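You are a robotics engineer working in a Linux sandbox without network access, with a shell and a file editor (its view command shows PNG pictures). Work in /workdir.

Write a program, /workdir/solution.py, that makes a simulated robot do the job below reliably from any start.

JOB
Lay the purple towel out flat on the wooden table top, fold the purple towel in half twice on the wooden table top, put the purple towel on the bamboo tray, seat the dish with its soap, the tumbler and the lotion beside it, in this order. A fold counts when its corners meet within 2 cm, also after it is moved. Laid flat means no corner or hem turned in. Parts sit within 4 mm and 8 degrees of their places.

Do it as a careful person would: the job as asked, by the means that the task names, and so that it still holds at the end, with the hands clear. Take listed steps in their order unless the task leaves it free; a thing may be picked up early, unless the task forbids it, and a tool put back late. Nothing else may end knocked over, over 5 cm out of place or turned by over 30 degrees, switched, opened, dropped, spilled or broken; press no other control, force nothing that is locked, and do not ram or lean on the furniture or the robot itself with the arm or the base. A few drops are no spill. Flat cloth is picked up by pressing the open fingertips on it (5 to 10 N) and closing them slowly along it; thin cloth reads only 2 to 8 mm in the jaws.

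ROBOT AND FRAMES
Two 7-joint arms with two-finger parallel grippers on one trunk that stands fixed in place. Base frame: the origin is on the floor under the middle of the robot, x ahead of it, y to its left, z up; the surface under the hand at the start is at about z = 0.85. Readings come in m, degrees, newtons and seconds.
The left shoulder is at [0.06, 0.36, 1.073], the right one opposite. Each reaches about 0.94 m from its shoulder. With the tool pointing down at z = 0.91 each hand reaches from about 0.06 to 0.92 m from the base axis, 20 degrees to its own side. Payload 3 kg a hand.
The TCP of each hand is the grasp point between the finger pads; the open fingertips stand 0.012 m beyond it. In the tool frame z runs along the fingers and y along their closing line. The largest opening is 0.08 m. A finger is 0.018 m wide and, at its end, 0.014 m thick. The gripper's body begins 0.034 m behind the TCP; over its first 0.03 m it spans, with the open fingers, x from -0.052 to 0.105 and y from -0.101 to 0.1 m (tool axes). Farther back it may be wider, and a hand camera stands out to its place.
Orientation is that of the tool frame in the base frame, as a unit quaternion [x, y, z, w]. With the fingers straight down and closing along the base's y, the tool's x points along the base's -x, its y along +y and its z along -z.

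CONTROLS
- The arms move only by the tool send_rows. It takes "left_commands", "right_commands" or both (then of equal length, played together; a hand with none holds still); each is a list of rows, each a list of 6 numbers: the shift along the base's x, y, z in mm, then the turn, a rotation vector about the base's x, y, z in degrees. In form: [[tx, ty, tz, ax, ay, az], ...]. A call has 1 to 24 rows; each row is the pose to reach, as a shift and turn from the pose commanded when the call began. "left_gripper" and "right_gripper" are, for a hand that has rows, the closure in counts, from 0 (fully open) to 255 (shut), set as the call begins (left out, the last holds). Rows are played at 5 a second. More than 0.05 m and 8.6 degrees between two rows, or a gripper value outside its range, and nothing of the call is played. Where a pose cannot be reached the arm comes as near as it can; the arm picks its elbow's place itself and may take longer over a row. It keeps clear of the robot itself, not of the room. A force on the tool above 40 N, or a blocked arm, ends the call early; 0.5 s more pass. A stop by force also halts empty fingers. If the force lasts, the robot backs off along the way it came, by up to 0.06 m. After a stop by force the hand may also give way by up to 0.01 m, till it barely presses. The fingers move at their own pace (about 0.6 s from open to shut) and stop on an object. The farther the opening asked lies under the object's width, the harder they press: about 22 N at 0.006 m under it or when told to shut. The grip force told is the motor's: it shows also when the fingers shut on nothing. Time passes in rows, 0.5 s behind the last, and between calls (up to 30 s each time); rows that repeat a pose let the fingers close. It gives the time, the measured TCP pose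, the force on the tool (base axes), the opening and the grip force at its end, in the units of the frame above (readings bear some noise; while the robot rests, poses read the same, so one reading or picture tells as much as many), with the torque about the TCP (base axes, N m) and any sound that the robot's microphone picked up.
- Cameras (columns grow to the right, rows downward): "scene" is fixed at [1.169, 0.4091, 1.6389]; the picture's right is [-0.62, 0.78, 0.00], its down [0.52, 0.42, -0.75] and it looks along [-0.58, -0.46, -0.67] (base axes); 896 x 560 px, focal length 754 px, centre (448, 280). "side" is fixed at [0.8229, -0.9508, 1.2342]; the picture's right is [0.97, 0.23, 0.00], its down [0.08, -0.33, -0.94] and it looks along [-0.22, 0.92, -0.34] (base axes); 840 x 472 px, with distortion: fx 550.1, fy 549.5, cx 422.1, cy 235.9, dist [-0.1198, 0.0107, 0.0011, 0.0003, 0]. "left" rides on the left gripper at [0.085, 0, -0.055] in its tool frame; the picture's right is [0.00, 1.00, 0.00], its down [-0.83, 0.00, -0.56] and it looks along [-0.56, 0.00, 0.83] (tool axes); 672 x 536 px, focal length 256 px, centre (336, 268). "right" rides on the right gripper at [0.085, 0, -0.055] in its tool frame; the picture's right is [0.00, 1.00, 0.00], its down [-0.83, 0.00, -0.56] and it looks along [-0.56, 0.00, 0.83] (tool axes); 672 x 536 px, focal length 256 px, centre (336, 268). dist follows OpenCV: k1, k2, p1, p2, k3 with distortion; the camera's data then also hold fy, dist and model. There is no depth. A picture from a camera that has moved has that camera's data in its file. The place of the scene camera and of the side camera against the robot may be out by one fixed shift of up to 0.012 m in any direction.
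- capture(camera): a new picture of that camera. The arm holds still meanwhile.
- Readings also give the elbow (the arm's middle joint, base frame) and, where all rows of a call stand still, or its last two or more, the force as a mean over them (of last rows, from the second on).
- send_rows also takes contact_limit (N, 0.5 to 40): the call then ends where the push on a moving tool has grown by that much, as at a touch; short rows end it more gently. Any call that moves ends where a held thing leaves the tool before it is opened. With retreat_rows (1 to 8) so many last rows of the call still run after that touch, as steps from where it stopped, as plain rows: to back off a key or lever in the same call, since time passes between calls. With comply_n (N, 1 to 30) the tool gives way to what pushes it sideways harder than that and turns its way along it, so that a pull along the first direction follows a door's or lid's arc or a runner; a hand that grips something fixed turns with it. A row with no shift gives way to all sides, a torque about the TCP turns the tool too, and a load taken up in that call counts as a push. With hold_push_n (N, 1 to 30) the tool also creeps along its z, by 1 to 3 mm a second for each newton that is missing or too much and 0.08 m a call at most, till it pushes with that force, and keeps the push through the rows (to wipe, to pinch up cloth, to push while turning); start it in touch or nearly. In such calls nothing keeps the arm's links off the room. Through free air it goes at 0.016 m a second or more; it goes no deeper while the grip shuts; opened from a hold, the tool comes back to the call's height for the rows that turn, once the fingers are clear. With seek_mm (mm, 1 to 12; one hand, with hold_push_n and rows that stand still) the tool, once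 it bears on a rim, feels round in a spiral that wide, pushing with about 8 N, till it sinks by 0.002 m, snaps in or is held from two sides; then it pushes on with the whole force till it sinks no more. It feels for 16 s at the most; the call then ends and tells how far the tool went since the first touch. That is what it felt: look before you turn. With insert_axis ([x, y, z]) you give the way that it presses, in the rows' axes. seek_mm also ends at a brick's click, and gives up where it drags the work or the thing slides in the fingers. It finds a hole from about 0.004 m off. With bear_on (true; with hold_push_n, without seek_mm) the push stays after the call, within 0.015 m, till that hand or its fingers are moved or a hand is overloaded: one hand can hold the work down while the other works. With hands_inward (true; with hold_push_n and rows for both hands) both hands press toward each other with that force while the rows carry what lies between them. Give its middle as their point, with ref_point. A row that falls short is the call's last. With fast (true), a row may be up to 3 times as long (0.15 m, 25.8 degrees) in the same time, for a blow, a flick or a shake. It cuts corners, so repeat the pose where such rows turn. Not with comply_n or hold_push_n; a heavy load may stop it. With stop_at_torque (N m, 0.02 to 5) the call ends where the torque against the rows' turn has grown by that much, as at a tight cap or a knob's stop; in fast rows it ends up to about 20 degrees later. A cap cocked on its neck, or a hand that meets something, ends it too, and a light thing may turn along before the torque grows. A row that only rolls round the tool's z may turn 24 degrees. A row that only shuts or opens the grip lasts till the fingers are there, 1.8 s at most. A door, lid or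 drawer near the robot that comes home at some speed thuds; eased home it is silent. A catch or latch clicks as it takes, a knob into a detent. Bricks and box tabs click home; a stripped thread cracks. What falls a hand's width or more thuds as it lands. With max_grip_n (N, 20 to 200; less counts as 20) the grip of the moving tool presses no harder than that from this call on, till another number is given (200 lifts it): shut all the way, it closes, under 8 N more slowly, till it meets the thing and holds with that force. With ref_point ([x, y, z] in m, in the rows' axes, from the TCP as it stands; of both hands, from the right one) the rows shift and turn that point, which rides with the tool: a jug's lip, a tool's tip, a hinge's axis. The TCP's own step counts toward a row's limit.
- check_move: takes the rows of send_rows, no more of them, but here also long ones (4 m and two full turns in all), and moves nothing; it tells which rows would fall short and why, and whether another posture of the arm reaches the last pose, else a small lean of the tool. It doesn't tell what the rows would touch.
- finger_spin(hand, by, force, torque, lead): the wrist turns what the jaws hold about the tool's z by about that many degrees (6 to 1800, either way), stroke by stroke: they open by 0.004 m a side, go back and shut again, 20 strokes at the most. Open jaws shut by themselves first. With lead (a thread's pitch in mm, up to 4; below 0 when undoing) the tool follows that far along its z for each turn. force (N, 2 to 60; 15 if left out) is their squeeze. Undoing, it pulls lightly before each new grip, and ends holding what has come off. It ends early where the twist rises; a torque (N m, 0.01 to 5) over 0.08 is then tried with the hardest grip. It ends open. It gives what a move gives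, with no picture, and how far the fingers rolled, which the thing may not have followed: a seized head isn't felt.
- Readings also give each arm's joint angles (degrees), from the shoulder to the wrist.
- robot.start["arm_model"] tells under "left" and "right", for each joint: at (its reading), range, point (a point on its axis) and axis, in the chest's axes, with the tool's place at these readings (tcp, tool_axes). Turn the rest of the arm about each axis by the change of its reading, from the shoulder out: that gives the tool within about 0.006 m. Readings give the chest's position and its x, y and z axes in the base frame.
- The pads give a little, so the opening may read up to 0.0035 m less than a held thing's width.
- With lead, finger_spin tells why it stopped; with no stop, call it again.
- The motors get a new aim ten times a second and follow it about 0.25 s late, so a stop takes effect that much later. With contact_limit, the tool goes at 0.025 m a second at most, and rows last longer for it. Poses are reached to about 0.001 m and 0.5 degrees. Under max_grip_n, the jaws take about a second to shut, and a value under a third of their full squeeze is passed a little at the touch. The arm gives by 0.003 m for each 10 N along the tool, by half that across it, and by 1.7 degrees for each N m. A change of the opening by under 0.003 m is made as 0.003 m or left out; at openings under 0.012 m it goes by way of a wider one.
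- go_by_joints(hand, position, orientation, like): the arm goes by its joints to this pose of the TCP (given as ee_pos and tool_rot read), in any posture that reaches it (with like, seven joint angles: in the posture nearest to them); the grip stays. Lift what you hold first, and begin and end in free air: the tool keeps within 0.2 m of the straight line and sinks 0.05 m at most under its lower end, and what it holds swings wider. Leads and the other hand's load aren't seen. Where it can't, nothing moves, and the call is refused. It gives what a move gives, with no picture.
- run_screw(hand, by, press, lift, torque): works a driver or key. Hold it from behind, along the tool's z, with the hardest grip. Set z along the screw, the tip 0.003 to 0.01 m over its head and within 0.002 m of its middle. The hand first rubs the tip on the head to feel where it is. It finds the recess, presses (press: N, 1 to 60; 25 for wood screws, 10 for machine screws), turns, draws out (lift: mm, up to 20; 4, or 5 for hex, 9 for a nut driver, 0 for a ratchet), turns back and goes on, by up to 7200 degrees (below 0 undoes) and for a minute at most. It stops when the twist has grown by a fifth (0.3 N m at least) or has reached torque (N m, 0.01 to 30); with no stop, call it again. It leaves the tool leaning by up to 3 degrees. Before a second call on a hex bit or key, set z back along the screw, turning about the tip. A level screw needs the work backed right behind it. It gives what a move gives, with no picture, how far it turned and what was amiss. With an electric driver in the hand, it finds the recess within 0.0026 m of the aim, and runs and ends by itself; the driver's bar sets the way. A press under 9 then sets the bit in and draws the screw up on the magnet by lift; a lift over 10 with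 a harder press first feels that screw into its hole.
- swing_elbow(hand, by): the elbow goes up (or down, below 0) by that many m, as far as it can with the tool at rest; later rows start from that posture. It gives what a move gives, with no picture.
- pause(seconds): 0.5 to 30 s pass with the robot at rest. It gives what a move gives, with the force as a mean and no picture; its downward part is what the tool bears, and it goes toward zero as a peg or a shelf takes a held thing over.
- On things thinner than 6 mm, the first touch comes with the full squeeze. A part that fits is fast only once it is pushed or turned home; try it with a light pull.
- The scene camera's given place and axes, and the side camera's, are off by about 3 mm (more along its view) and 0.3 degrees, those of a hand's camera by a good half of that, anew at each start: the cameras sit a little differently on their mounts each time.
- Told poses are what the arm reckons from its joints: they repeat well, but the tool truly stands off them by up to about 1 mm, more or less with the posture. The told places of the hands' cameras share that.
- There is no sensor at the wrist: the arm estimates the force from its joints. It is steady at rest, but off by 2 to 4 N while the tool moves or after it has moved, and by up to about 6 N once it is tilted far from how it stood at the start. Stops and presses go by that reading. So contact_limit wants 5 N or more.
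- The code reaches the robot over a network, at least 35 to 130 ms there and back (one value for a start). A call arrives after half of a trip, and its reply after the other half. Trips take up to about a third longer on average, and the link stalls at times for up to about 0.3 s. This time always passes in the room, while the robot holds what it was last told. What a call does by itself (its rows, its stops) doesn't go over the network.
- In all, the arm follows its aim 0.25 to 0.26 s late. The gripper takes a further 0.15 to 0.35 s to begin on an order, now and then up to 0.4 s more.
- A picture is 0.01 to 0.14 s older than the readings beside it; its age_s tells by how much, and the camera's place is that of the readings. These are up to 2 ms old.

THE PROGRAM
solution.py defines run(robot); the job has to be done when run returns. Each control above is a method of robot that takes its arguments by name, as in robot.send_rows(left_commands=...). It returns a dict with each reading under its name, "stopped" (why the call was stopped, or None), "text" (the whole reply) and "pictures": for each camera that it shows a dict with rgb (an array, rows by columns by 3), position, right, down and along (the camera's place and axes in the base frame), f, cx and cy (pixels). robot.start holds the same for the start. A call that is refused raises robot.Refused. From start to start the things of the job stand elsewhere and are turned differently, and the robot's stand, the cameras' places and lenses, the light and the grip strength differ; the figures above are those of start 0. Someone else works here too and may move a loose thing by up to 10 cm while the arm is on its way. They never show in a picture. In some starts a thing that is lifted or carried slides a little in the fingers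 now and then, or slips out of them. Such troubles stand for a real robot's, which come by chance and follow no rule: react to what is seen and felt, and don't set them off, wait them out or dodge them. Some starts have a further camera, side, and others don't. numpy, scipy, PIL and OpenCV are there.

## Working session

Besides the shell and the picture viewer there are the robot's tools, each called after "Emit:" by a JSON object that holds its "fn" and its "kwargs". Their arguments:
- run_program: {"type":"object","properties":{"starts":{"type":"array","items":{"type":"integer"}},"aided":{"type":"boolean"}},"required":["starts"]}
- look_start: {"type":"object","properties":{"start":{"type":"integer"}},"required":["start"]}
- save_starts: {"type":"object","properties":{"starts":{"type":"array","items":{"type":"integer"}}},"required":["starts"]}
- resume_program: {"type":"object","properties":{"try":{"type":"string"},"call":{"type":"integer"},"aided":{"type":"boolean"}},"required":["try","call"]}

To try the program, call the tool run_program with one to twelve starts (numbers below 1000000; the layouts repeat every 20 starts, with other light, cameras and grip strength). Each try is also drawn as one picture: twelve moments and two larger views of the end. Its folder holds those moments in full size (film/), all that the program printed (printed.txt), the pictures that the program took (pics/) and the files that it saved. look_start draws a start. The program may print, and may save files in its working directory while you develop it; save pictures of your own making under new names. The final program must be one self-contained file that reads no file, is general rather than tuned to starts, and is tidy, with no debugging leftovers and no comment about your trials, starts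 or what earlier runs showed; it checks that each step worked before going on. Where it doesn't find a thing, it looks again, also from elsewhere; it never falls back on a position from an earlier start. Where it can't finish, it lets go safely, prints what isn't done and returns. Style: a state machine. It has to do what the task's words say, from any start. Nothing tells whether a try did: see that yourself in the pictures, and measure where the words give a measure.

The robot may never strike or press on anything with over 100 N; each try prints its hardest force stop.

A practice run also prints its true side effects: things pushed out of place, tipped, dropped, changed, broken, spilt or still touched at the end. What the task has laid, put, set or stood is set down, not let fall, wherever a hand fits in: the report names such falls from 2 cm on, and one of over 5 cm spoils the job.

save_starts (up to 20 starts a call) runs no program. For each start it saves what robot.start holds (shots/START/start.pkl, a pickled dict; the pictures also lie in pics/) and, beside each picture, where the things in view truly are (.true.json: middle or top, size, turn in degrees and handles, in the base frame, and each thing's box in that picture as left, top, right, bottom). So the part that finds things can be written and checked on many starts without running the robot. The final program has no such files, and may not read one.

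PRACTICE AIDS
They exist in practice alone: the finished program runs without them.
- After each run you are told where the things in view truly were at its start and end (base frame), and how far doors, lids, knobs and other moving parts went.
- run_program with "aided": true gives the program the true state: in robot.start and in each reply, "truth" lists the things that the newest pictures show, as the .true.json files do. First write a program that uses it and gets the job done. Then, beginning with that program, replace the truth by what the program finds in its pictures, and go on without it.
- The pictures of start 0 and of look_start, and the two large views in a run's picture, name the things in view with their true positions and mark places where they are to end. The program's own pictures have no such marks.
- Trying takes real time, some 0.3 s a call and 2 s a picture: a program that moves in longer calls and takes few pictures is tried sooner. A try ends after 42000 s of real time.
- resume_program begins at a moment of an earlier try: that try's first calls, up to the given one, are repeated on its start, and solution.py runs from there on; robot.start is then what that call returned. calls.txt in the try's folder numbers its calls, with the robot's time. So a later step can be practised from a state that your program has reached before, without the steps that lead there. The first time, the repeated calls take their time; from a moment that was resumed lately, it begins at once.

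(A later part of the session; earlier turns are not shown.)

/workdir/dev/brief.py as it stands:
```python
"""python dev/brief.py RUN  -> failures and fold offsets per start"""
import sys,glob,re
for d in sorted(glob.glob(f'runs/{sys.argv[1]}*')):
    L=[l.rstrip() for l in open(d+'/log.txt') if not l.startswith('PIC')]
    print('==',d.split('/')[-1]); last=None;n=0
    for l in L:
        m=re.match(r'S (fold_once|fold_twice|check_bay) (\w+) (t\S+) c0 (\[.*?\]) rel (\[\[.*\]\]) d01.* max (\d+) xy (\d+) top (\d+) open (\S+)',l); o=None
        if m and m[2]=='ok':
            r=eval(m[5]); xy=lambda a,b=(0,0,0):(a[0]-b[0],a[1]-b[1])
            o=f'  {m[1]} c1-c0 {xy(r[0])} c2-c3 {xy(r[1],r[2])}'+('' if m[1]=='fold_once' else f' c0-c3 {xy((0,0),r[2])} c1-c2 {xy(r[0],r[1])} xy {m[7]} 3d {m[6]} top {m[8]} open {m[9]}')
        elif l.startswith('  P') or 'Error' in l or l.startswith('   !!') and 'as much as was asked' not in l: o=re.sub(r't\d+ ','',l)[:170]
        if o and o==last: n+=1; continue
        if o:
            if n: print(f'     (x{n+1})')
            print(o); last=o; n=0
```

View /workdir/runs/034_start121/film.png

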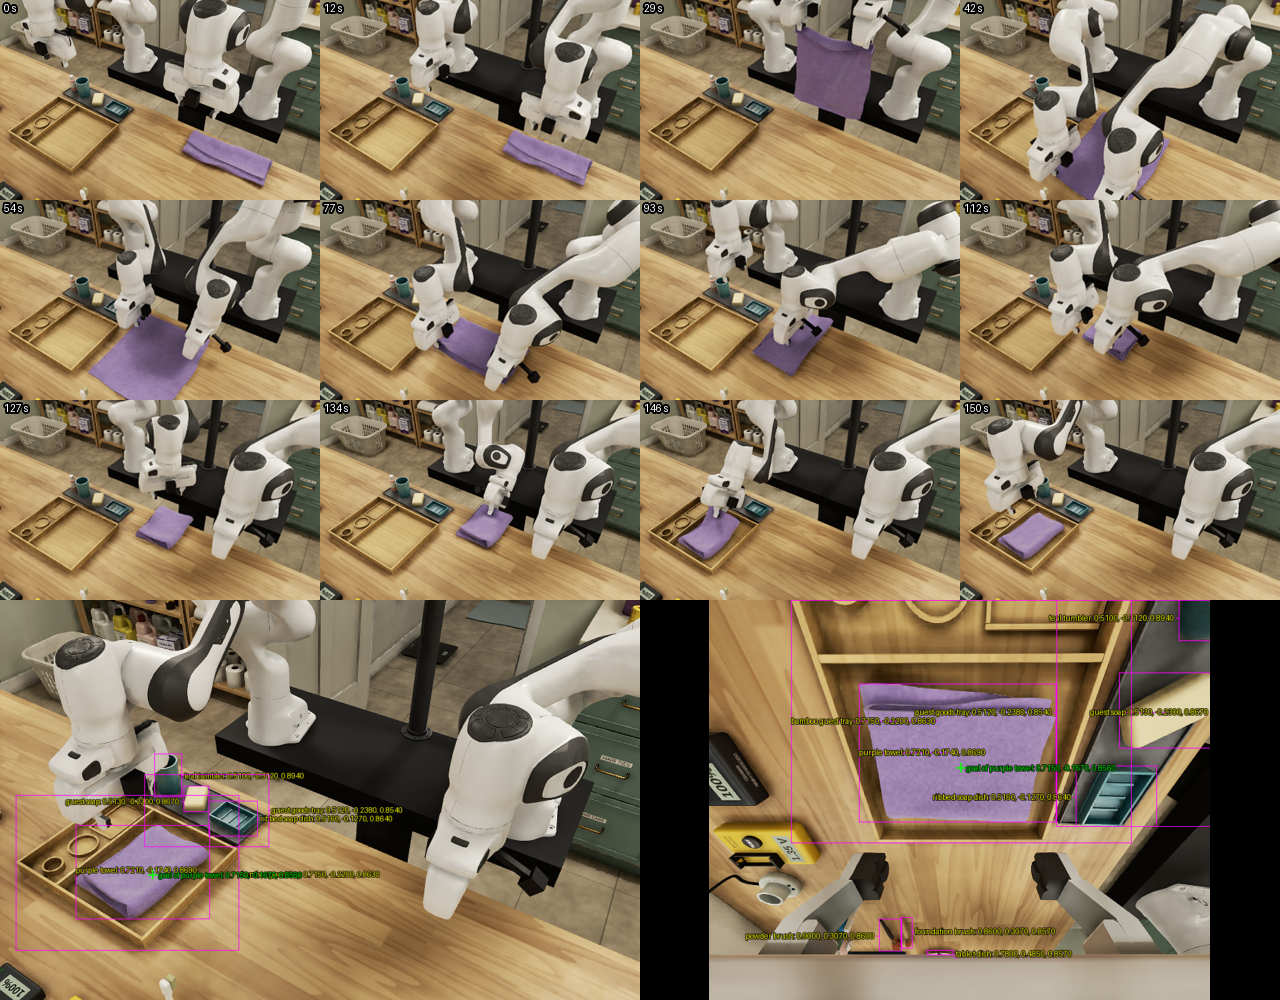

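```bash
cd /workdir && python - <<'E'
from PIL import Image
d='runs/034_start121/pics/'
ims=[]
for n in ('113_scene','116_scene','119_scene','124_scene'):
    im=Image.open(d+n+'.png').crop((20,130,480,500)).resize((690,555)); ims.append(im)
W=Image.new('RGB',(1380,1110))
for i,im in enumerate(ims): W.paste(im,((i%2)*690,(i//2)*555))
W.save('/tmp/v.png')
E
python dev/brief.py 033 2>/dev/null | cut -c1-230 | head -120
```

```text
== 033_start120
  fold_once c1-c0 (-1, -4) c2-c3 (4, 6)
  fold_twice c1-c0 (-10, -2) c2-c3 (6, -5) c0-c3 (8, -6) c1-c2 (-8, -3) xy 10 3d 20 top 35 open 0.27
  check_bay c1-c0 (2, 10) c2-c3 (-17, 7) c0-c3 (-13, -1) c1-c2 (6, 2) xy 18 3d 19 top 53 open 0.26
  P Done.
== 033_start121
  fold_once c1-c0 (-1, -6) c2-c3 (3, 1)
  fold_twice c1-c0 (-9, 0) c2-c3 (1, -5) c0-c3 (4, -9) c1-c2 (-6, -4) xy 10 3d 19 top 33 open 0.27
  check_bay c1-c0 (-1, 9) c2-c3 (-12, 10) c0-c3 (-23, 18) c1-c2 (-12, 17) xy 36 3d 37 top 48 open 0.27
  P take_item: the tumbler is no longer there
  P Done.
== 033_start122
  fold_once c1-c0 (-2, -8) c2-c3 (-2, 5)
  fold_twice c1-c0 (-8, 1) c2-c3 (4, -1) c0-c3 (7, -1) c1-c2 (-5, 1) xy 8 3d 18 top 34 open 0.26
  check_bay c1-c0 (-5, 13) c2-c3 (-5, 9) c0-c3 (-14, 14) c1-c2 (-14, 18) xy 33 3d 35 top 53 open 0.28
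  P Done.
== 033_start123
  fold_once c1-c0 (1, -5) c2-c3 (-8, 7)
  fold_twice c1-c0 (-9, -1) c2-c3 (5, 6) c0-c3 (6, 2) c1-c2 (-8, -5) xy 9 3d 20 top 34 open 0.27
  check_bay c1-c0 (-3, 13) c2-c3 (-7, 11) c0-c3 (-10, 14) c1-c2 (-6, 16) xy 30 3d 33 top 43 open 0.27
  P Done.
== 033_start125
  fold_once c1-c0 (4, -3) c2-c3 (-1, 3)
  fold_twice c1-c0 (-14, -5) c2-c3 (2, 1) c0-c3 (16, 5) c1-c2 (0, -1) xy 17 3d 17 top 33 open 0.27
  check_bay c1-c0 (-4, -8) c2-c3 (3, -12) c0-c3 (9, -13) c1-c2 (2, -9) xy 22 3d 26 top 57 open 0.26
  P Done.
== 033_start126
   !!  ["left hand out of reach, approached as far as the arm can: row 8 (row 8: the arm would meet the robot's body; short by 0.015 m and 6.0 degrees)"]
  P turn_over: a pose was out of reach
   !!  ["left hand out of reach, approached as far as the arm can: row 1 (row 1: the arm would meet the robot's body; short by 0.03 m and 0.0 degrees)"]
  fold_once c1-c0 (-3, -2) c2-c3 (3, 1)
  fold_twice c1-c0 (-11, 1) c2-c3 (-1, -2) c0-c3 (16, 0) c1-c2 (6, 3) xy 17 3d 19 top 35 open 0.26
  check_bay c1-c0 (-1, 19) c2-c3 (-4, 8) c0-c3 (-6, -12) c1-c2 (-3, -1) xy 20 3d 22 top 41 open 0.27
  P Done.
== 033_start127
  fold_once c1-c0 (8, -2) c2-c3 (-7, 6)
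  fold_twice c1-c0 (-15, -4) c2-c3 (7, 5) c0-c3 (19, 10) c1-c2 (-3, 1) xy 21 3d 21 top 38 open 0.27
  check_bay c1-c0 (1, 19) c2-c3 (-2, 0) c0-c3 (2, -13) c1-c2 (5, 6) xy 19 3d 21 top 47 open 0.27
  P Done.
== 033_start130
  fold_once c1-c0 (-1, -5) c2-c3 (7, 3)
  fold_twice c1-c0 (-7, 2) c2-c3 (1, -8) c0-c3 (5, -13) c1-c2 (-3, -3) xy 14 3d 18 top 35 open 0.28
  check_bay c1-c0 (-1, 8) c2-c3 (-11, 7) c0-c3 (-22, 12) c1-c2 (-12, 13) xy 30 3d 32 top 53 open 0.27
  P put_item: the lotion slipped out
  P Done.
== 033_start132
  fold_once c1-c0 (-5, -9) c2-c3 (0, 4)
  fold_twice c1-c0 (-8, 3) c2-c3 (4, -1) c0-c3 (9, -6) c1-c2 (-3, -2) xy 11 3d 17 top 37 open 0.26
  check_bay c1-c0 (-4, -13) c2-c3 (11, -11) c0-c3 (9, 2) c1-c2 (-6, 0) xy 16 3d 18 top 43 open 0.27
  P Done.
== 033_start134
  fold_once c1-c0 (-3, -5) c2-c3 (-4, 4)
  fold_twice c1-c0 (-12, 2) c2-c3 (4, 4) c0-c3 (14, -2) c1-c2 (-2, -4) xy 14 3d 19 top 36 open 0.26
  check_bay c1-c0 (0, 20) c2-c3 (-7, 8) c0-c3 (-5, -13) c1-c2 (2, -1) xy 21 3d 22 top 41 open 0.27
  P Done.
== 033_start137
  P spread_towel: the towel slipped out of a hand
   !!  ['right hand out of reach, approached as far as the arm can: row 8 (row 8: the arm would meet the other arm; short by 0.024 m and 2.0 degrees)']
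  P spread_towel: a pose was out of reach
   !!  ['left hand out of reach, approached as far as the arm can: row 3 (row 3: the arm would meet the other arm; short by 0.012 m and 0.0 degrees)']
  P could not clear the hands: it found no way there; nothing moved
   !!  ['right hand out of reach, approached as far as the arm can: row 9 (row 9: the arm would meet the other arm; short by 0.022 m and 2.0 degrees)']
  P spread_towel: a pose was out of reach
   !!  ['left hand out of reach, approached as far as the arm can: row 2 (row 2: the arm would meet the other arm; short by 0.018 m and 1.0 degrees)']
  P could not clear the hands: it found no way there; nothing moved
   !!  ['right hand out of reach, approached as far as the arm can: row 9 (row 9: the arm would meet the other arm; short by 0.021 m and 2.0 degrees)']
  P spread_towel: a pose was out of reach
   !!  ['left hand out of reach, approached as far as the arm can: row 2 (row 2: the arm would meet the other arm; short by 0.017 m and 0.0 degrees)']
  P could not clear the hands: it found no way there; nothing moved
   !!  ['right hand out of reach, approached as far as the arm can: row 9 (row 9: the arm would meet the other arm; short by 0.022 m and 2.0 degrees)']
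  P spread_towel: a pose was out of reach
   !!  ['left hand out of reach, approached as far as the arm can: row 2 (row 2: the arm would meet the other arm; short by 0.02 m and 0.0 degrees)']
  P could not clear the hands: it found no way there; nothing moved
  P Not done: lay the towel flat, fold it once, fold it twice, put it on the tray, seat the dish, seat the soap, seat the tumbler, seat the lotion
== 033_start138
  fold_once c1-c0 (2, -3) c2-c3 (1, 1)
  fold_twice c1-c0 (-13, 0) c2-c3 (1, -3) c0-c3 (8, -6) c1-c2 (-6, -3) xy 13 3d 19 top 32 open 0.27
  check_bay c1-c0 (3, 11) c2-c3 (-11, 12) c0-c3 (-22, 17) c1-c2 (-8, 16) xy 34 3d 35 top 45 open 0.27
  P Done.
```

View /tmp/v.png

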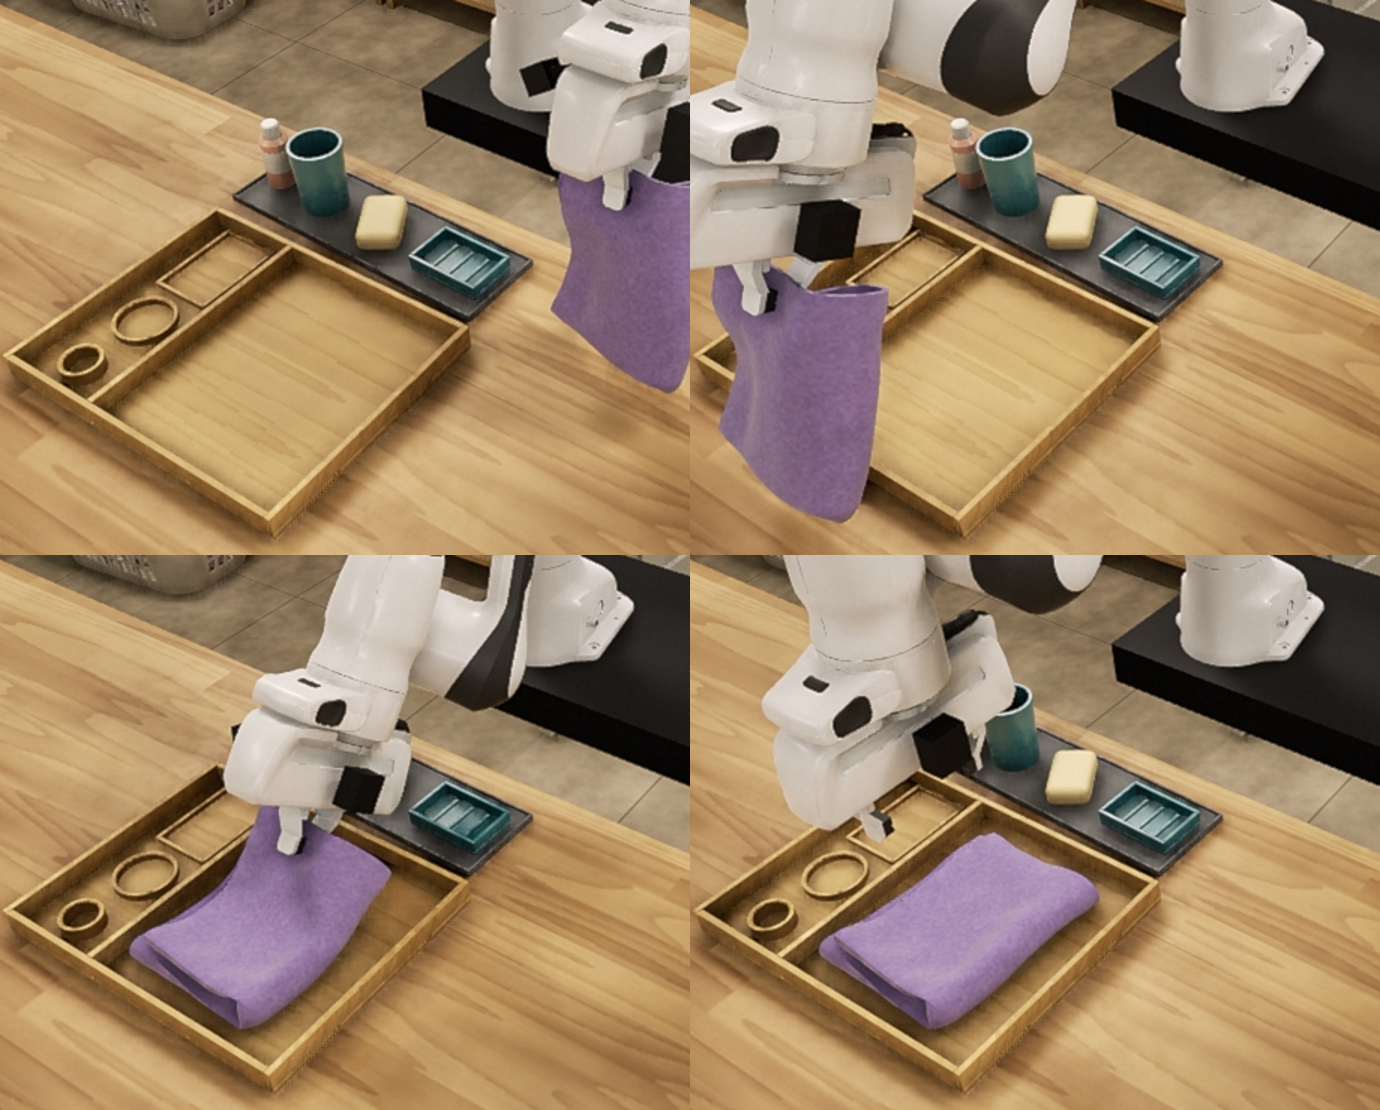

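View /workdir/runs/033_start137/film.png

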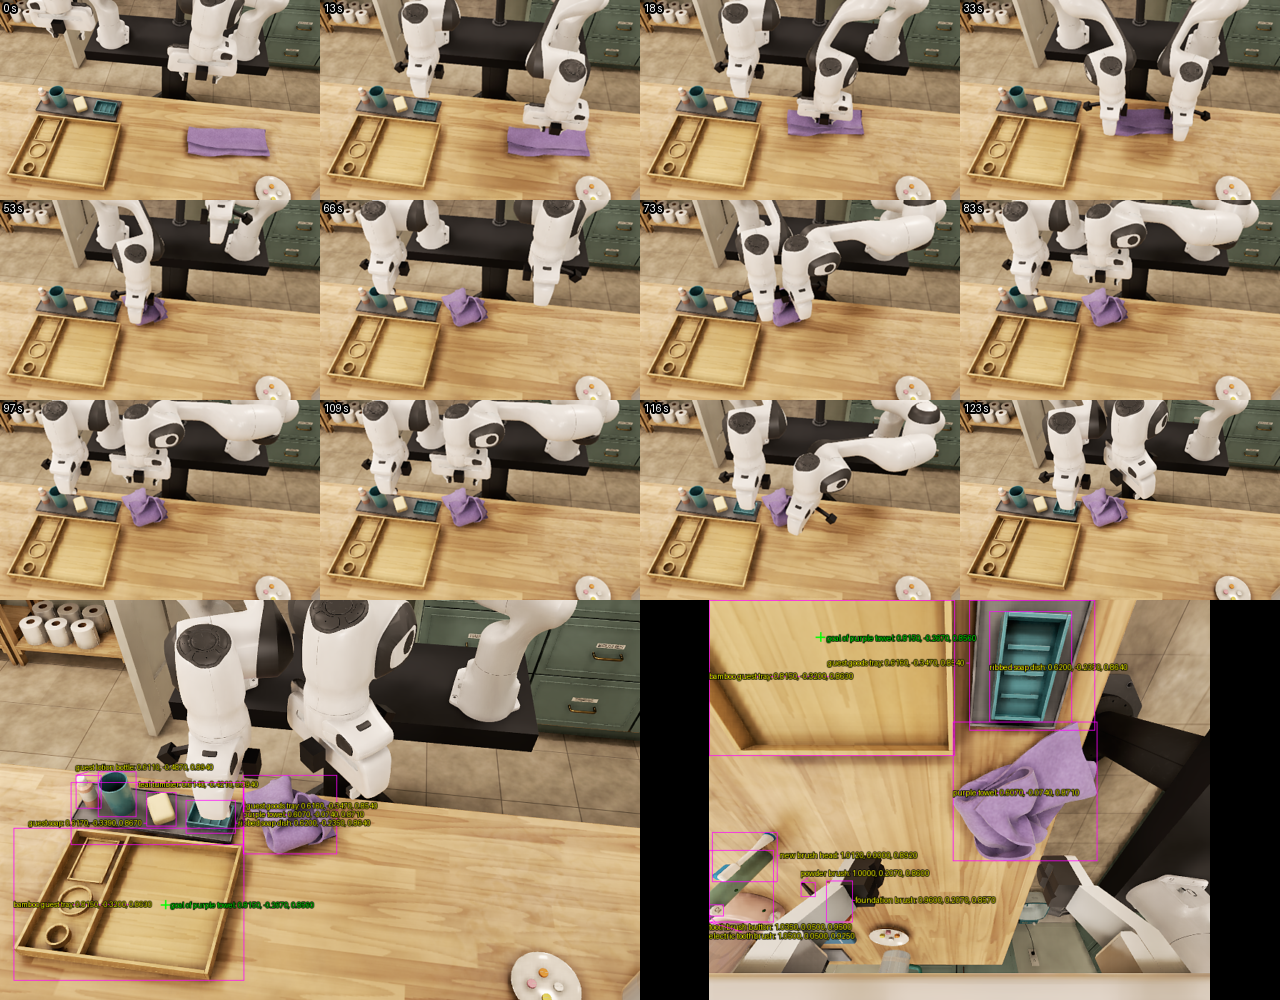

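```bash
cd /workdir && grep -v '^PIC' runs/033_start137/log.txt | cut -c1-250 | head -60; head -50 runs/033_start137/calls.txt | cut -c1-160; ls runs/033_start137/pics | grep png | head -40; cat dev/wrap.py dev/log.py
```

```text
start None
S survey ok t0-7 c0 [203, 101, 3] rel [[7, -3, 18], [10, 280, 25], [-64, 285, 0]] d01 20 d32 78 max 297 xy 297 top 34 open 0.31 sides [107, 287, 107, 281] J [9, -21, -2, 126, -1, 75, 7] [-5, 29, 7, 85, -4, 66, -87]
S bring_towel ok t7-21 c0 [145, -57, 3] rel [[7, -2, 18], [-1, 279, 24], [-76, 284, 0]] d01 19 d32 79 max 298 xy 298 top 33 open 0.31 sides [100, 279, 105, 297] J [22, 26, 2, 90, -1, 64, 25] [4, 11, 13, 111, -3, 58, -71]
   pinch 0.03 [1.7, 5.0]
   pinch_top_layer [1.7, 5.0]
S spread_towel FAIL t21-40 c0 [145, -57, 3] rel [[7, -2, 18], [-1, 279, 24], [-76, 284, 0]] d01 19 d32 79 max 298 xy 298 top 33 open 0.31 sides [100, 279, 105, 297] J [8, -16, 17, 122, 4, 74, -67] [13, -11, 18, 117, 4, 74, -60]
  P spread_towel: the towel slipped out of a hand
   !! t53 stopped in row 7 (right hand): the force on the tool changed by as much as was asked; the  []
S size_up ok t58-62 c0 [23, -188, 3] rel [[119, 91, 50], [80, 205, 0], [-2, 183, 0]] d01 158 d32 85 max 220 xy 220 top 80 open 0.23 sides [148, 152, 125, 173] J [6, 18, 14, 89, -4, 74, -70] [18, 32, 16, 67, -9, 82, -57]
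S bring_towel ok t62-69 c0 [23, -188, 3] rel [[119, 91, 50], [80, 205, 0], [-2, 183, 0]] d01 158 d32 85 max 220 xy 220 top 80 open 0.23 sides [174, 109, 189, 96] J [33, 33, 8, 79, -5, 68, 42] [-4, 7, 9, 116, -2, 56, -84]
   !! t73  ['right hand out of reach, approached as far as the arm can: row 8 (row 8: the arm would meet the other arm; short by 0.024 m and 2.0 degrees)']
S spread_towel FAIL t69-73 c0 [23, -188, 3] rel [[119, 91, 50], [80, 205, 0], [-2, 183, 0]] d01 158 d32 85 max 220 xy 220 top 80 open 0.23 sides [174, 109, 189, 96] J [-17, 72, 83, 85, -71, 84, 2] [7, 24, 15, 103, -8, 54, -80]
  P spread_towel: a pose was out of reach
   !! t75  ['left hand out of reach, approached as far as the arm can: row 3 (row 3: the arm would meet the other arm; short by 0.012 m and 0.0 degrees)']
  P could not clear the hands: it found no way there; nothing moved
S size_up ok t76-78 c0 [23, -188, 3] rel [[119, 91, 50], [80, 205, 0], [-2, 183, 0]] d01 158 d32 85 max 220 xy 220 top 80 open 0.23 sides [157, 143, 176, 119] J [-20, 83, 94, 80, -84, 95, -47] [7, 21, 13, 96, -6, 64, -69]
S bring_towel ok t78-84 c0 [23, -188, 3] rel [[119, 91, 50], [80, 205, 0], [-2, 183, 0]] d01 158 d32 85 max 220 xy 220 top 80 open 0.23 sides [175, 108, 194, 96] J [-12, 75, 95, 82, -76, 96, 72] [-3, 8, 9, 115, -1, 57, -83]
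   !! t86  ['right hand out of reach, approached as far as the arm can: row 9 (row 9: the arm would meet the other arm; short by 0.022 m and 2.0 degrees)']
S spread_towel FAIL t84-86 c0 [23, -188, 3] rel [[119, 91, 50], [80, 205, 0], [-2, 183, 0]] d01 158 d32 85 max 220 xy 220 top 80 open 0.23 sides [175, 108, 194, 96] J [-18, 83, 94, 83, -83, 93, 0] [7, 25, 15, 103, -8, 53, -78]
  P spread_towel: a pose was out of reach
   !! t87  ['left hand out of reach, approached as far as the arm can: row 2 (row 2: the arm would meet the other arm; short by 0.018 m and 1.0 degrees)']
  P could not clear the hands: it found no way there; nothing moved
S size_up ok t89-91 c0 [23, -188, 3] rel [[119, 91, 50], [80, 205, 0], [-2, 183, 0]] d01 158 d32 85 max 220 xy 220 top 80 open 0.23 sides [149, 155, 177, 119] J [-20, 82, 89, 81, -82, 90, -50] [7, 21, 13, 96, -6, 64, -68]
S bring_towel ok t91-97 c0 [23, -188, 3] rel [[119, 91, 50], [80, 205, 0], [-2, 183, 0]] d01 158 d32 85 max 220 xy 220 top 80 open 0.23 sides [175, 108, 193, 97] J [-10, 71, 90, 80, -71, 94, 70] [-3, 7, 9, 116, -2, 57, -83]
   !! t100  ['right hand out of reach, approached as far as the arm can: row 9 (row 9: the arm would meet the other arm; short by 0.021 m and 2.0 degrees)']
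S spread_towel FAIL t97-100 c0 [23, -188, 3] rel [[119, 91, 50], [80, 205, 0], [-2, 183, 0]] d01 158 d32 85 max 220 xy 220 top 80 open 0.23 sides [175, 108, 193, 97] J [-18, 79, 90, 84, -78, 90, 1] [7, 25, 15, 103, -8, 53, -79]
  P spread_towel: a pose was out of reach
   !! t101  ['left hand out of reach, approached as far as the arm can: row 2 (row 2: the arm would meet the other arm; short by 0.017 m and 0.0 degrees)']
  P could not clear the hands: it found no way there; nothing moved
S size_up ok t102-104 c0 [23, -188, 3] rel [[119, 91, 50], [80, 205, 0], [-2, 183, 0]] d01 158 d32 85 max 220 xy 220 top 80 open 0.23 sides [149, 156, 176, 119] J [-20, 82, 89, 81, -82, 90, -49] [7, 21, 13, 96, -5, 64, -69]
S bring_towel ok t104-109 c0 [23, -188, 3] rel [[119, 91, 50], [80, 205, 0], [-2, 183, 0]] d01 158 d32 85 max 220 xy 220 top 80 open 0.23 sides [175, 109, 193, 96] J [-11, 71, 90, 81, -71, 93, 71] [-3, 7, 9, 116, -2, 57, -83]
   !! t112  ['right hand out of reach, approached as far as the arm can: row 9 (row 9: the arm would meet the other arm; short by 0.022 m and 2.0 degrees)']
S spread_towel FAIL t109-112 c0 [23, -188, 3] rel [[119, 91, 50], [80, 205, 0], [-2, 183, 0]] d01 158 d32 85 max 220 xy 220 top 80 open 0.23 sides [175, 109, 193, 96] J [-18, 79, 90, 84, -78, 90, 1] [7, 25, 15, 103, -7, 53, -79]
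  P spread_towel: a pose was out of reach
   !! t113  ['left hand out of reach, approached as far as the arm can: row 2 (row 2: the arm would meet the other arm; short by 0.02 m and 0.0 degrees)']
  P could not clear the hands: it found no way there; nothing moved
S size_up ok t114-116 c0 [23, -188, 3] rel [[119, 91, 50], [80, 205, 0], [-2, 183, 0]] d01 158 d32 85 max 220 xy 220 top 80 open 0.23 sides [149, 156, 177, 118] J [-20, 83, 90, 81, -83, 91, -49] [7, 21, 13, 96, -5, 64, -69]
  P Not done: lay the towel flat, fold it once, fold it twice, put it on the tray, seat the dish, seat the soap, seat the tumbler, seat the lotion
cpu 6
1 1.9 s send_rows
2 1.9 s capture
3 2.6 s capture
4 4.1 s send_rows
5 4.2 s capture
6 7.4 s send_rows
7 7.5 s capture
8 9.2 s send_rows
9 11.2 s send_rows
10 11.3 s capture
11 13.0 s send_rows
12 13.0 s capture
13 14.1 s send_rows
14 15.4 s send_rows
15 18.2 s send_rows
16 19.2 s send_rows
17 20.0 s send_rows
18 21.2 s send_rows
19 21.3 s capture
20 24.5 s send_rows
21 24.6 s capture
22 24.7 s capture
23 25.8 s send_rows
24 27.2 s send_rows
25 33.2 s send_rows
26 34.0 s send_rows
27 38.2 s send_rows
28 40.2 s send_rows
29 41.6 s send_rows
30 53.3 s send_rows
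31 54.7 s send_rows
32 56.1 s send_rows
33 57.5 s send_rows
34 60.1 s send_rows
35 60.2 s capture
36 60.3 s capture
37 62.4 s send_rows
38 62.4 s capture
39 62.6 s capture
40 65.7 s send_rows
41 68.7 s send_rows
42 68.8 s capture
43 73.1 s send_rows
44 74.7 s send_rows
45 76.1 s send_rows
46 78.0 s send_rows
47 78.1 s capture
48 78.2 s capture
49 80.0 s send_rows
50 83.5 s send_rows
000_left.png
000_right.png
000_scene.png
000_side.png
002_right.png
003_left.png
005_right.png
008_right.png
011_left.png
014_left.png
022_left.png
025_left.png
026_right.png
043_left.png
044_right.png
046_left.png
047_right.png
051_left.png
058_left.png
060_right.png
064_left.png
071_left.png
072_right.png
076_left.png
083_left.png
084_right.png
088_left.png
095_left.png
096_right.png


# ---------------------------------------------------------------- dev wrapper
import traceback, time as _time
def print(*a): log('  P', *a)
GOODS_ANYWAY = False
_N = [0]; _TAG = ['start']
_look = Job.look
def _pic(self, hand):
    r = self.robot.capture(camera=hand); _N[0] += 1
    a = self.arms.reply
    log('PIC', _N[0], _TAG[0], hand, 'open', '%.4f' % self.arms.opening(hand), json.dumps(dict(tcp=list(map(float, a[hand + '_ee_pos'])), q=list(map(float, a[hand + '_tool_rot'])), mount=list(map(float, self.mount[hand])), truth=r.get('truth', []))))
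    self.last_truth = r
    for t in r.get('truth', []): self.seen[t['name']] = t
    v = View(r['pictures'][hand], self.arms.pose[hand], self.arms.opening(hand), self.mount[hand], self.wood[hand]); self.wood[hand] = v.wood
    return v
Job.look = _pic
Job.seen = {}
def towel_line(job):
    t = job.seen.get('purple towel')
    if not t or 'own_corners' not in t: return ''
    c = np.array(t['own_corners']); d = lambda i, j: np.linalg.norm(c[i] - c[j])
    return 'c0 %s rel %s d01 %.0f d32 %.0f max %.0f' % (mm(c[0] - [job.edge or 0, 0, TABLE_Z]), [mm(c[k] - c[0]) for k in (1, 2, 3)], 1000 * d(0, 1), 1000 * d(3, 2), 1000 * max(d(i, j) for i in range(4) for j in range(4))) + ' xy %.0f' % (1000 * max(np.linalg.norm((c[i] - c[j])[:2]) for i in range(4) for j in range(4))) + ' top %.0f open %.2f' % (1000 * t['top_z'] - 850, t['lies_open']) + (' sides %s' % mm(job.towel.sides) if job.towel else '')
def goods_line(job):
    out = []
    for it, n in ((DISH, 'ribbed soap dish'), (SOAP, 'guest soap'), (TUMBLER, 'teal tumbler'), (LOTION, 'guest lotion bottle')):
        t, tr = job.seen.get(n), job.seen.get('bamboo guest tray')
        if t and tr: out.append('%s %s y%.0f' % (it.name, m1(np.array(t['centre']) - [*tr['centre'][:2], TABLE_Z]), t['yaw']))
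    return ' | '.join(out)
def _state(name):
    f = getattr(Job, name)
    def g(self):
        _TAG[0] = name; t0 = self.arms.reply['time']; ok = False
        try:
            r = f(self); ok = True
            return r
        finally:
            log('S', name, 'ok' if ok else 'FAIL', 't%.0f-%.0f' % (t0, self.arms.reply['time']), goods_line(self) if name in GOODS_STATES else towel_line(self), 'J', *[np.round(self.arms.reply[h + '_joint angles']).astype(int).tolist() for h in BOTH])
    g.__name__ = name
    setattr(Job, name, g)
GOODS_STATES = ('find_item', 'stand_up', 'take_item', 'put_item', 'check_seat', 'review')
for _n in ('survey', 'bring_towel', 'spread_towel', 'fold_once', 'turn_strip', 'fold_twice', 'draw_packet', 'carry_towel', 'size_up', 'check_flat', 'smooth_towel', 'turn_over', 'check_bay', 'centre_packet') + GOODS_STATES: _state(_n)
_pinch = Job.pinch
def _lp(self, grips, jaws, force, *a, **k):
    r = _pinch(self, grips, jaws, force, *a, **k); log('   pinch', jaws, [m1(self.arms.opening(h)) for h in grips]); return r
Job.pinch = _lp
def _after(name, f):
    g = getattr(Job, name)
    def h(self, *a, **k):
        try: return g(self, *a, **k)
        finally: log('   ' + name, f(self))
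    setattr(Job, name, h)
_ops = lambda j: [m1(j.arms.opening(h)) for h in BOTH]
_after('pinch_top_layer', _ops)
_after('scoop', lambda j: '%s hem %s %s J %s' % (_ops(j), [mm(list(j.overhang(n).values())) for n in (1, 2)], towel_line(j), [np.round(j.arms.reply[h + '_joint angles']).astype(int).tolist() for h in BOTH]))
_after('draw_to', lambda j: mm(list(j.overhang(2).values())))
_pg = plan_grasp
def plan_grasp(*a):
    g = _pg(*a); log('   grasp', g.item.name, 'h', g.above_foot, 'p', g.pitch, '%.0f>%.0f' % (g.pick_yaw, g.seat_yaw)); return g
_hp = held_place
def held_place(item, view, expected):
    p, met = _hp(item, view, expected); log('   held', item.name, 'met %.2f' % met, 'off', m1(p.origin - expected.origin), 'tilt %.1f' % p.tilt); return p, met
def run(robot):
    job = Job(robot); log('start', start_id(robot))
    try: job.run(job.survey)
    except Exception: log(traceback.format_exc())
    log('cpu %.0f' % _time.process_time())


def log(*a):
    with open('log.txt', 'a') as f: f.write(' '.join(str(x) for x in a) + '\n')
def mm(v): return np.round(np.array(v) * 1000).astype(int).tolist()
def m1(v): return np.round(np.array(v) * 1000, 1).tolist()
def truth(r, name):
    for t in r.get('truth', []):
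        if t['name'] == name: return t
_send = Arms.send
def _logged(self, rows, jaws=None, **o):
    ok = _send(self, rows, jaws, **o)
    if not ok: log('   !!', 't%.0f' % self.reply['time'], (self.reply['stopped'] or '')[:90], [l[:200] for l in self.reply['text'].split('\n') if 'out of reach' in l])
    return ok
Arms.send = _logged
```

```bash
cd /workdir && for d in runs/02[5-9]* runs/03[0-3]*; do [ -f $d/log.txt ] && echo "$(basename $d) $(grep -E '^   pinch' $d/log.txt | tr -s ' ' | tr '\n' ';' | cut -c1-150)"; done | grep pinch
```

```text
025_start0  pinch 0.03 [4.4, 0.8]; pinch 0.032 [4.4]; pinch_top_layer [4.4, 4.4];
025_start10  pinch 0.03 [4.6, 0.0]; pinch 0.032 [4.1]; pinch_top_layer [4.6, 4.1]; pinch 0.08 [20.3];
025_start12  pinch 0.03 [1.0, 3.5]; pinch 0.032 [3.8]; pinch_top_layer [3.8, 3.5];
025_start13  pinch 0.03 [4.6, 4.6]; pinch_top_layer [4.6, 4.6];
025_start6  pinch 0.03 [4.2, 3.9]; pinch_top_layer [4.2, 3.9];
026_start100  pinch 0.03 [4.2, 3.8]; pinch_top_layer [4.2, 3.8]; pinch 0.08 [14.4];
026_start101  pinch 0.03 [4.2, 4.0]; pinch_top_layer [4.2, 4.0]; pinch 0.08 [14.3];
026_start102  pinch 0.03 [8.2, 4.3]; pinch_top_layer [4.7, 4.3]; pinch 0.08 [17.9];
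026_start103  pinch 0.03 [3.6, 4.1]; pinch_top_layer [3.6, 4.1]; pinch 0.08 [17.0];
026_start104  pinch 0.03 [4.6, 3.2]; pinch_top_layer [4.6, 3.2]; pinch 0.08 [14.8];
026_start105  pinch 0.03 [4.3, 4.1]; pinch_top_layer [4.3, 4.1]; pinch 0.08 [14.9];
026_start106  pinch 0.03 [4.0, 5.0]; pinch_top_layer [4.0, 5.0];
026_start107  pinch 0.03 [4.3, 6.0]; pinch_top_layer [4.3, 3.8]; pinch 0.08 [15.4];
026_start112  pinch 0.03 [0.0, 4.1]; pinch 0.032 [5.7]; pinch_top_layer [4.3, 4.1];
026_start113  pinch 0.03 [7.7, 4.1]; pinch 0.036 [8.6]; pinch_top_layer [6.2, 4.1]; pinch 0.03 [3.6, 4.3]; pinch_top_layer [3.6, 4.3]; pinch 0.08 [17.0];
026_start117  pinch 0.03 [4.2, 4.4]; pinch_top_layer [4.2, 4.4]; pinch 0.08 [16.4];
026_start118  pinch 0.03 [4.0, 4.0]; pinch_top_layer [4.0, 4.0];
029_start1  pinch 0.03 [4.4, 4.4]; pinch_top_layer [4.4, 4.4];
029_start12  pinch 0.03 [4.6, 4.6]; pinch_top_layer [4.6, 4.6];
029_start13  pinch 0.03 [4.6, 4.3]; pinch_top_layer [4.6, 4.3];
029_start14  pinch 0.03 [4.6, 4.3]; pinch_top_layer [4.6, 4.3];
029_start18  pinch 0.03 [4.4, 3.7]; pinch_top_layer [4.4, 3.7];
029_start3  pinch 0.03 [6.7, 4.4]; pinch_top_layer [3.8, 4.4];
029_start6  pinch 0.03 [4.2, 4.2]; pinch_top_layer [4.2, 4.2];
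033_start120  pinch 0.03 [4.1, 4.1]; pinch_top_layer [4.1, 4.1];
033_start121  pinch 0.03 [4.3, 4.9]; pinch_top_layer [4.3, 4.9];
033_start122  pinch 0.03 [4.0, 4.7]; pinch_top_layer [4.0, 4.7];
033_start123  pinch 0.03 [4.2, 4.2]; pinch_top_layer [4.2, 4.2];
033_start125  pinch 0.03 [4.1, 4.1]; pinch_top_layer [4.1, 4.1];
033_start126  pinch 0.03 [7.4, 4.3]; pinch 0.036 [7.8]; pinch_top_layer [3.5, 4.3];
033_start127  pinch 0.03 [4.0, 3.2]; pinch_top_layer [4.0, 3.2];
033_start130  pinch 0.03 [4.2, 3.4]; pinch_top_layer [4.2, 3.4];
033_start132  pinch 0.03 [4.2, 3.9]; pinch_top_layer [4.2, 3.9];
033_start134  pinch 0.03 [3.8, 4.2]; pinch_top_layer [3.8, 4.2];
033_start137  pinch 0.03 [1.7, 5.0]; pinch_top_layer [1.7, 5.0];
033_start138  pinch 0.03 [4.4, 3.7]; pinch_top_layer [4.4, 3.7];
```

```bash
cd /workdir && grep -v '^PIC' runs/033_start126/log.txt | cut -c1-270 | head -30; echo; grep -v '^PIC' runs/033_start130/log.txt | tail -42 | cut -c1-230
```

```text
start None
S survey ok t0-8 c0 [137, 309, 3] rel [[7, -3, 18], [61, 275, 25], [-12, 292, 0]] d01 20 d32 79 max 296 xy 296 top 34 open 0.30 sides [106, 281, 105, 286] J [2, -21, 4, 126, 2, 75, 5] [11, 4, 0, 122, 0, 54, -78]
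S bring_towel ok t8-23 c0 [144, 44, 3] rel [[8, -3, 18], [2, 282, 24], [-73, 285, 0]] d01 20 d32 79 max 300 xy 299 top 33 open 0.31 sides [98, 282, 103, 290] J [14, -4, 7, 131, 0, 53, 20] [21, -5, 11, 130, 1, 54, -58]
   pinch 0.03 [7.4, 4.3]
   pinch 0.036 [7.8]
   pinch_top_layer [3.5, 4.3]
S spread_towel ok t23-82 c0 [144, 44, 3] rel [[8, -3, 18], [2, 282, 24], [-73, 285, 0]] d01 20 d32 79 max 300 xy 299 top 33 open 0.31 sides [98, 282, 103, 290] J [12, 27, -2, 102, 1, 51, -81] [22, 45, 11, 74, -10, 62, -55]
S check_flat ok t82-84 c0 [52, 100, 3] rel [[331, -113, 2], [315, 180, 4], [168, 198, 0]] d01 350 d32 148 max 363 xy 363 top 36 open 0.75 sides [346, 295, 183, 256] J [15, -3, 0, 128, 0, 55, -74] [24, 18, 17, 101, -6, 62, -48]
   draw_to [-166, -60]
S smooth_towel ok t84-93 c0 [52, 100, 3] rel [[331, -113, 2], [315, 180, 4], [168, 198, 0]] d01 350 d32 148 max 363 xy 363 top 36 open 0.75 sides [346, 295, 183, 256] J [8, -10, 1, 158, 15, 32, -94] [30, 22, 21, 117, -4, 36, -37]
   draw_to [-23, -5]
S check_flat ok t93-102 c0 [0, 86, 3] rel [[351, -24, 2], [228, 247, 3], [66, 222, 0]] d01 352 d32 164 max 376 xy 376 top 33 open 0.75 sides [349, 298, 178, 251] J [2, 8, 2, 133, 12, 38, -96] [23, 51, 16, 67, -6, 59, -54]
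S check_flat ok t102-104 c0 [19, 50, 3] rel [[357, 15, 3], [224, 281, 0], [48, 258, 0]] d01 357 d32 177 max 393 xy 393 top 27 open 0.79 sides [354, 297, 210, 261] J [9, -3, 7, 128, 1, 55, -75] [23, 18, 18, 101, -6, 62, -47]
   draw_to [-31, -20]
   draw_to [20, 21]
   draw_to [-50, 18]
   !! t133  ["left hand out of reach, approached as far as the arm can: row 8 (row 8: the arm would meet the robot's body; short by 0.015 m and 6.0 degrees)"]
   scoop [79.6, 80.0] hem [[19, 28], [15, 19]] c0 [-23, 77, -3] rel [[350, -34, 9], [363, 261, 7], [9, 278, 1]] d01 352 d32 354 max 462 xy 462 top 12 open 0.98 sides [350, 295, 349, 280] J [[-6, -15, 28, 174, -102, 36, 29], [54, 19, 7, 133, -97, 36, 58]]
S turn_over FAIL t104-133 c0 [-23, 77, -3] rel [[350, -34, 9], [363, 261, 7], [9, 278, 1]] d01 352 d32 354 max 462 xy 462 top 12 open 0.98 sides [350, 295, 349, 280] J [-6, -15, 28, 174, -102, 36, 29] [54, 19, 7, 133, -97, 36, 58]
  P turn_over: a pose was out of reach
   !! t134  ["left hand out of reach, approached as far as the arm can: row 1 (row 1: the arm would meet the robot's body; short by 0.03 m and 0.0 degrees)"]
S size_up ok t141-143 c0 [-23, 76, -3] rel [[350, -33, 9], [363, 262, 7], [12, 283, 4]] d01 352 d32 352 max 463 xy 463 top 11 open 0.98 sides [348, 296, 346, 284] J [18, -9, -10, 135, -2, 55, -81] [32, 24, 15, 92, -6, 65, -42]
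   draw_to [12, 20]
S check_flat ok t143-155 c0 [-23, 76, -3] rel [[350, -33, 9], [363, 262, 7], [12, 283, 4]] d01 352 d32 352 max 463 xy 463 top 11 open 0.98 sides [347, 295, 348, 284] J [8, 30, -7, 101, 15, 50, -97] [24, 52, 13, 64, -4, 60, -57]
S check_flat ok t155-157 c0 [34, 52, 3] rel [[357, -7, 4], [360, 287, 2], [0, 293, 0]] d01 357 d32 360 max 466 xy 466 top 7 open 1.00 sides [359, 295, 358, 293] J [20, -4, -4, 128, 0, 55, -74] [26, 18, 15, 101, -5, 62, -48]
   draw_to [-35, -33]
   scoop [3.1, 3.1] hem [[21, 20], [19, 20]] c0 [-21, 52, -1] rel [[359, -3, 8], [358, 295, 6], [1, 291, -6]] d01 359 d32 357 max 464 xy 464 top 7 open 1.00 sides [360, 299, 350, 294] J [[-9, -13, 34, 174, -109, 41, 40], [56, 15, 3, 136, -99, 34, 59]]
S fold_once ok t157-187 c0 [260, 64, 11] rel [[-3, -2, -6], [-12, 292, -5], [-15, 291, 8]] d01 7 d32 13 max 294 xy 294 top 23 open 0.52 sides [179, 292, 175, 300] J [4, -8, 5, 136, 0, 52, -82] [41, 23, 4, 94, -2, 62, -43]
S turn_strip ok t187-201 c0 [-24, -4, 0] rel [[-1, 4, -7], [293, 2, 6], [291, 5, 18]] d01 8 d32 13 max 294 xy 294 top 24 open 0.52 sides [286, 174, 301, 198] J [-5, -10, 28, 137, 7, 52, -72] [34, 5, 5, 120, -1, 55, -50]
   scoop [4.7, 5.1] hem [[70, 84], [30, 21]] c0 [-24, -4, 0] rel [[-1, 4, -7], [293, 2, 6], [291, 5, 18]] d01 8 d32 13 max 294 xy 294 top 24 open 0.52 sides [286, 174, 301, 198] J [[74, -9, -44, 166, -140, 31, 74], [50, 10, 5, 144, -107, 33, 64]]

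S carry_towel ok t141-164 c0 [217, -347, 60] rel [[-9, -17, 14], [4, 23, -14], [7, -1, -9]] d01 24 d32 25 max 51 xy 42 top 208 open 0.11 sides [150, 189, 144, 190] J [101, -45, -85, 123, -48, 70, -51] [44, 38, -28, 82, -3, 70, 21]
S check_bay ok t164-166 c0 [197, -280, 19] rel [[-1, 8, 4], [11, -5, -6], [22, -12, -4]] d01 9 d32 13 max 32 xy 30 top 53 open 0.27 sides [204, 142, 180, 145] J [101, -45, -85, 123, -48, 70, -51] [32, 26, -24, 92, 11, 64, 6]
S find_item ok t166-168 dish [-203.0, 116.0, 14.0] y-3 | soap [-209.0, 13.0, 17.0] y-58 | tumbler [-214.0, -69.0, 44.0] y-93 | lotion [-218.0, -135.0, 44.0] y-93 J [101, -44, -85, 123, -48, 70, -51] [32, -9, -28, 128, -5, 60, 7]
   grasp dish h 0.02 p 0 87>0
S take_item ok t168-178 dish [-203.0, 116.0, 14.0] y-3 | soap [-209.0, 13.0, 17.0] y-58 | tumbler [-214.0, -69.0, 44.0] y-93 | lotion [-218.0, -135.0, 44.0] y-93 J [101, -44, -85, 123, -48, 70, -52] [48, 12, -23, 138, 9, 32, -68]
   held dish met 0.80 off [0.2, -0.9, 0.3] tilt 0.5
   !! t185 stopped in row 2 (right hand): the force on the tool changed by as much as was asked; the  []
   held dish met 0.66 off [-1.5, 0.0, -10.5] tilt 0.8
   !! t189 stopped in row 4 (right hand): the force on the tool changed by as much as was asked; the  []
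S put_item ok t178-191 dish [-68.0, -109.0, 22.0] y-90 | soap [-209.0, 13.0, 17.0] y-58 | tumbler [-214.0, -69.0, 44.0] y-93 | lotion [-218.0, -135.0, 44.0] y-93 J [101, -44, -85, 123, -48, 70, -52] [37, 17, -41, 117, 14, 51, -11]
S check_seat ok t191-192 dish [-67.0, -109.0, 18.0] y-90 | soap [-209.0, 13.0, 17.0] y-58 | tumbler [-214.0, -69.0, 44.0] y-93 | lotion [-218.0, -135.0, 44.0] y-93 J [101, -44, -85, 123, -48, 70, -52] [34, 23, -39, 107, 17, 56, -1
S find_item ok t192-194 dish [-67.0, -109.0, 18.0] y-90 | soap [-209.0, 13.0, 17.0] y-58 | tumbler [-214.0, -69.0, 44.0] y-93 | lotion [-218.0, -135.0, 44.0] y-93 J [101, -44, -85, 123, -48, 70, -52] [44, -11, -38, 128, -8, 60, 9]
   grasp soap h 0.025 p -30 32>0
S take_item ok t194-202 dish [-67.0, -109.0, 18.0] y-90 | soap [-209.0, 13.0, 17.0] y-58 | tumbler [-214.0, -69.0, 44.0] y-93 | lotion [-218.0, -135.0, 44.0] y-93 J [101, -44, -85, 123, -48, 70, -52] [48, 21, -34, 124, 3, 68, -19]
   held soap met 0.69 off [-1.0, -0.1, 1.0] tilt 4.7
   !! t209 stopped in row 4 (right hand): the force on the tool changed by as much as was asked; the  []
   held soap met 0.68 off [-0.1, -0.4, -0.3] tilt 2.3
   !! t212 stopped in row 4 (right hand): the force on the tool changed by as much as was asked; the  []
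   held soap met 0.78 off [-0.7, -0.5, 0.9] tilt 1.2
   !! t215 stopped in row 3 (right hand): the force on the tool changed by as much as was asked; the  []
   held soap met 0.75 off [-0.9, -0.3, 1.5] tilt 2.9
   !! t219 stopped in row 3 (right hand): the force on the tool changed by as much as was asked; the  []
   !! t221 stopped in row 4 (right hand): the force on the tool changed by as much as was asked; the  []
S put_item ok t202-223 dish [-67.0, -109.0, 18.0] y-90 | soap [-64.0, -109.0, 43.0] y-90 | tumbler [-214.0, -69.0, 44.0] y-93 | lotion [-218.0, -135.0, 44.0] y-93 J [101, -44, -85, 123, -48, 70, -52] [30, 32, -39, 93, 16, 85, -13]
S check_seat ok t223-225 dish [-67.0, -109.0, 18.0] y-90 | soap [-64.0, -107.0, 30.0] y-89 | tumbler [-214.0, -69.0, 44.0] y-93 | lotion [-218.0, -135.0, 44.0] y-93 J [101, -44, -85, 123, -48, 70, -52] [36, 25, -42, 105, 19, 57, -
S find_item ok t225-226 dish [-67.0, -109.0, 18.0] y-90 | soap [-64.0, -107.0, 30.0] y-89 | tumbler [-214.0, -69.0, 44.0] y-93 | lotion [-218.0, -135.0, 44.0] y-93 J [101, -44, -85, 123, -48, 70, -52] [47, -11, -42, 128, -9, 60, 1
   grasp tumbler h 0.064 p 0 60>60
S take_item ok t226-235 dish [-67.0, -109.0, 18.0] y-90 | soap [-64.0, -107.0, 30.0] y-89 | tumbler [-214.0, -69.0, 44.0] y-93 | lotion [-218.0, -135.0, 44.0] y-93 J [101, -44, -85, 123, -48, 70, -52] [56, -5, -55, 148, -7, 35, -5
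   held tumbler met 0.81 off [0.8, 1.6, -1.8] tilt 1.7
   !! t240 stopped in row 4 (right hand): the force on the tool changed by as much as was asked; the  []
S put_item ok t235-243 dish [-67.0, -109.0, 18.0] y-90 | soap [-64.0, -107.0, 30.0] y-89 | tumbler [19.0, -108.0, 60.0] y-94 | lotion [-218.0, -135.0, 44.0] y-93 J [101, -44, -85, 123, -48, 70, -52] [35, 35, -44, 94, 27, 62, -77]
S check_seat ok t243-244 dish [-67.0, -109.0, 18.0] y-90 | soap [-64.0, -107.0, 30.0] y-89 | tumbler [19.0, -108.0, 45.0] y-93 | lotion [-218.0, -135.0, 44.0] y-93 J [101, -44, -85, 123, -48, 70, -52] [34, 38, -42, 88, 27, 65, -74
S find_item ok t244-247 dish [-67.0, -109.0, 18.0] y-90 | soap [-64.0, -107.0, 30.0] y-89 | tumbler [19.0, -108.0, 45.0] y-93 | lotion [-218.0, -135.0, 44.0] y-93 J [101, -44, -85, 123, -48, 70, -52] [66, -17, -59, 128, -17, 62, 1
   grasp lotion h 0.057 p 0 150>150
S take_item ok t247-258 dish [-67.0, -109.0, 18.0] y-90 | soap [-64.0, -107.0, 30.0] y-89 | tumbler [19.0, -108.0, 45.0] y-93 | lotion [-218.0, -135.0, 44.0] y-93 J [101, -44, -85, 123, -48, 70, -52] [81, -48, -89, 143, -60, 58, -
S put_item FAIL t258-262 dish [-67.0, -109.0, 18.0] y-90 | soap [-64.0, -107.0, 30.0] y-89 | tumbler [19.0, -108.0, 45.0] y-93 | lotion [-218.0, -135.0, 44.0] y-93 J [101, -44, -85, 123, -48, 70, -52] [141, -64, -115, 71, -57, 78,
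  P put_item: the lotion slipped out
S find_item ok t275-277 dish [-67.0, -109.0, 18.0] y-90 | soap [-64.0, -107.0, 30.0] y-89 | tumbler [19.0, -108.0, 45.0] y-93 | lotion [88.0, -109.0, 45.0] y-87 J [38, -5, -32, 119, -3, 65, -38] [5, -8, -1, 128, 0, 60, 4]
S check_seat ok t277-280 dish [-67.0, -109.0, 18.0] y-90 | soap [-64.0, -107.0, 30.0] y-89 | tumbler [19.0, -108.0, 45.0] y-93 | lotion [88.0, -109.0, 45.0] y-87 J [38, -5, -32, 119, -3, 65, -38] [0, 52, -2, 52, 2, 75, -2]
S review ok t280-283 dish [-67.0, -109.0, 18.0] y-90 | soap [-64.0, -107.0, 30.0] y-89 | tumbler [19.0, -108.0, 45.0] y-93 | lotion [88.0, -109.0, 45.0] y-87 J [38, -5, -32, 119, -3, 65, -38] [6, 15, -1, 102, 1, 63, 5]
  P Done.
cpu 12
```

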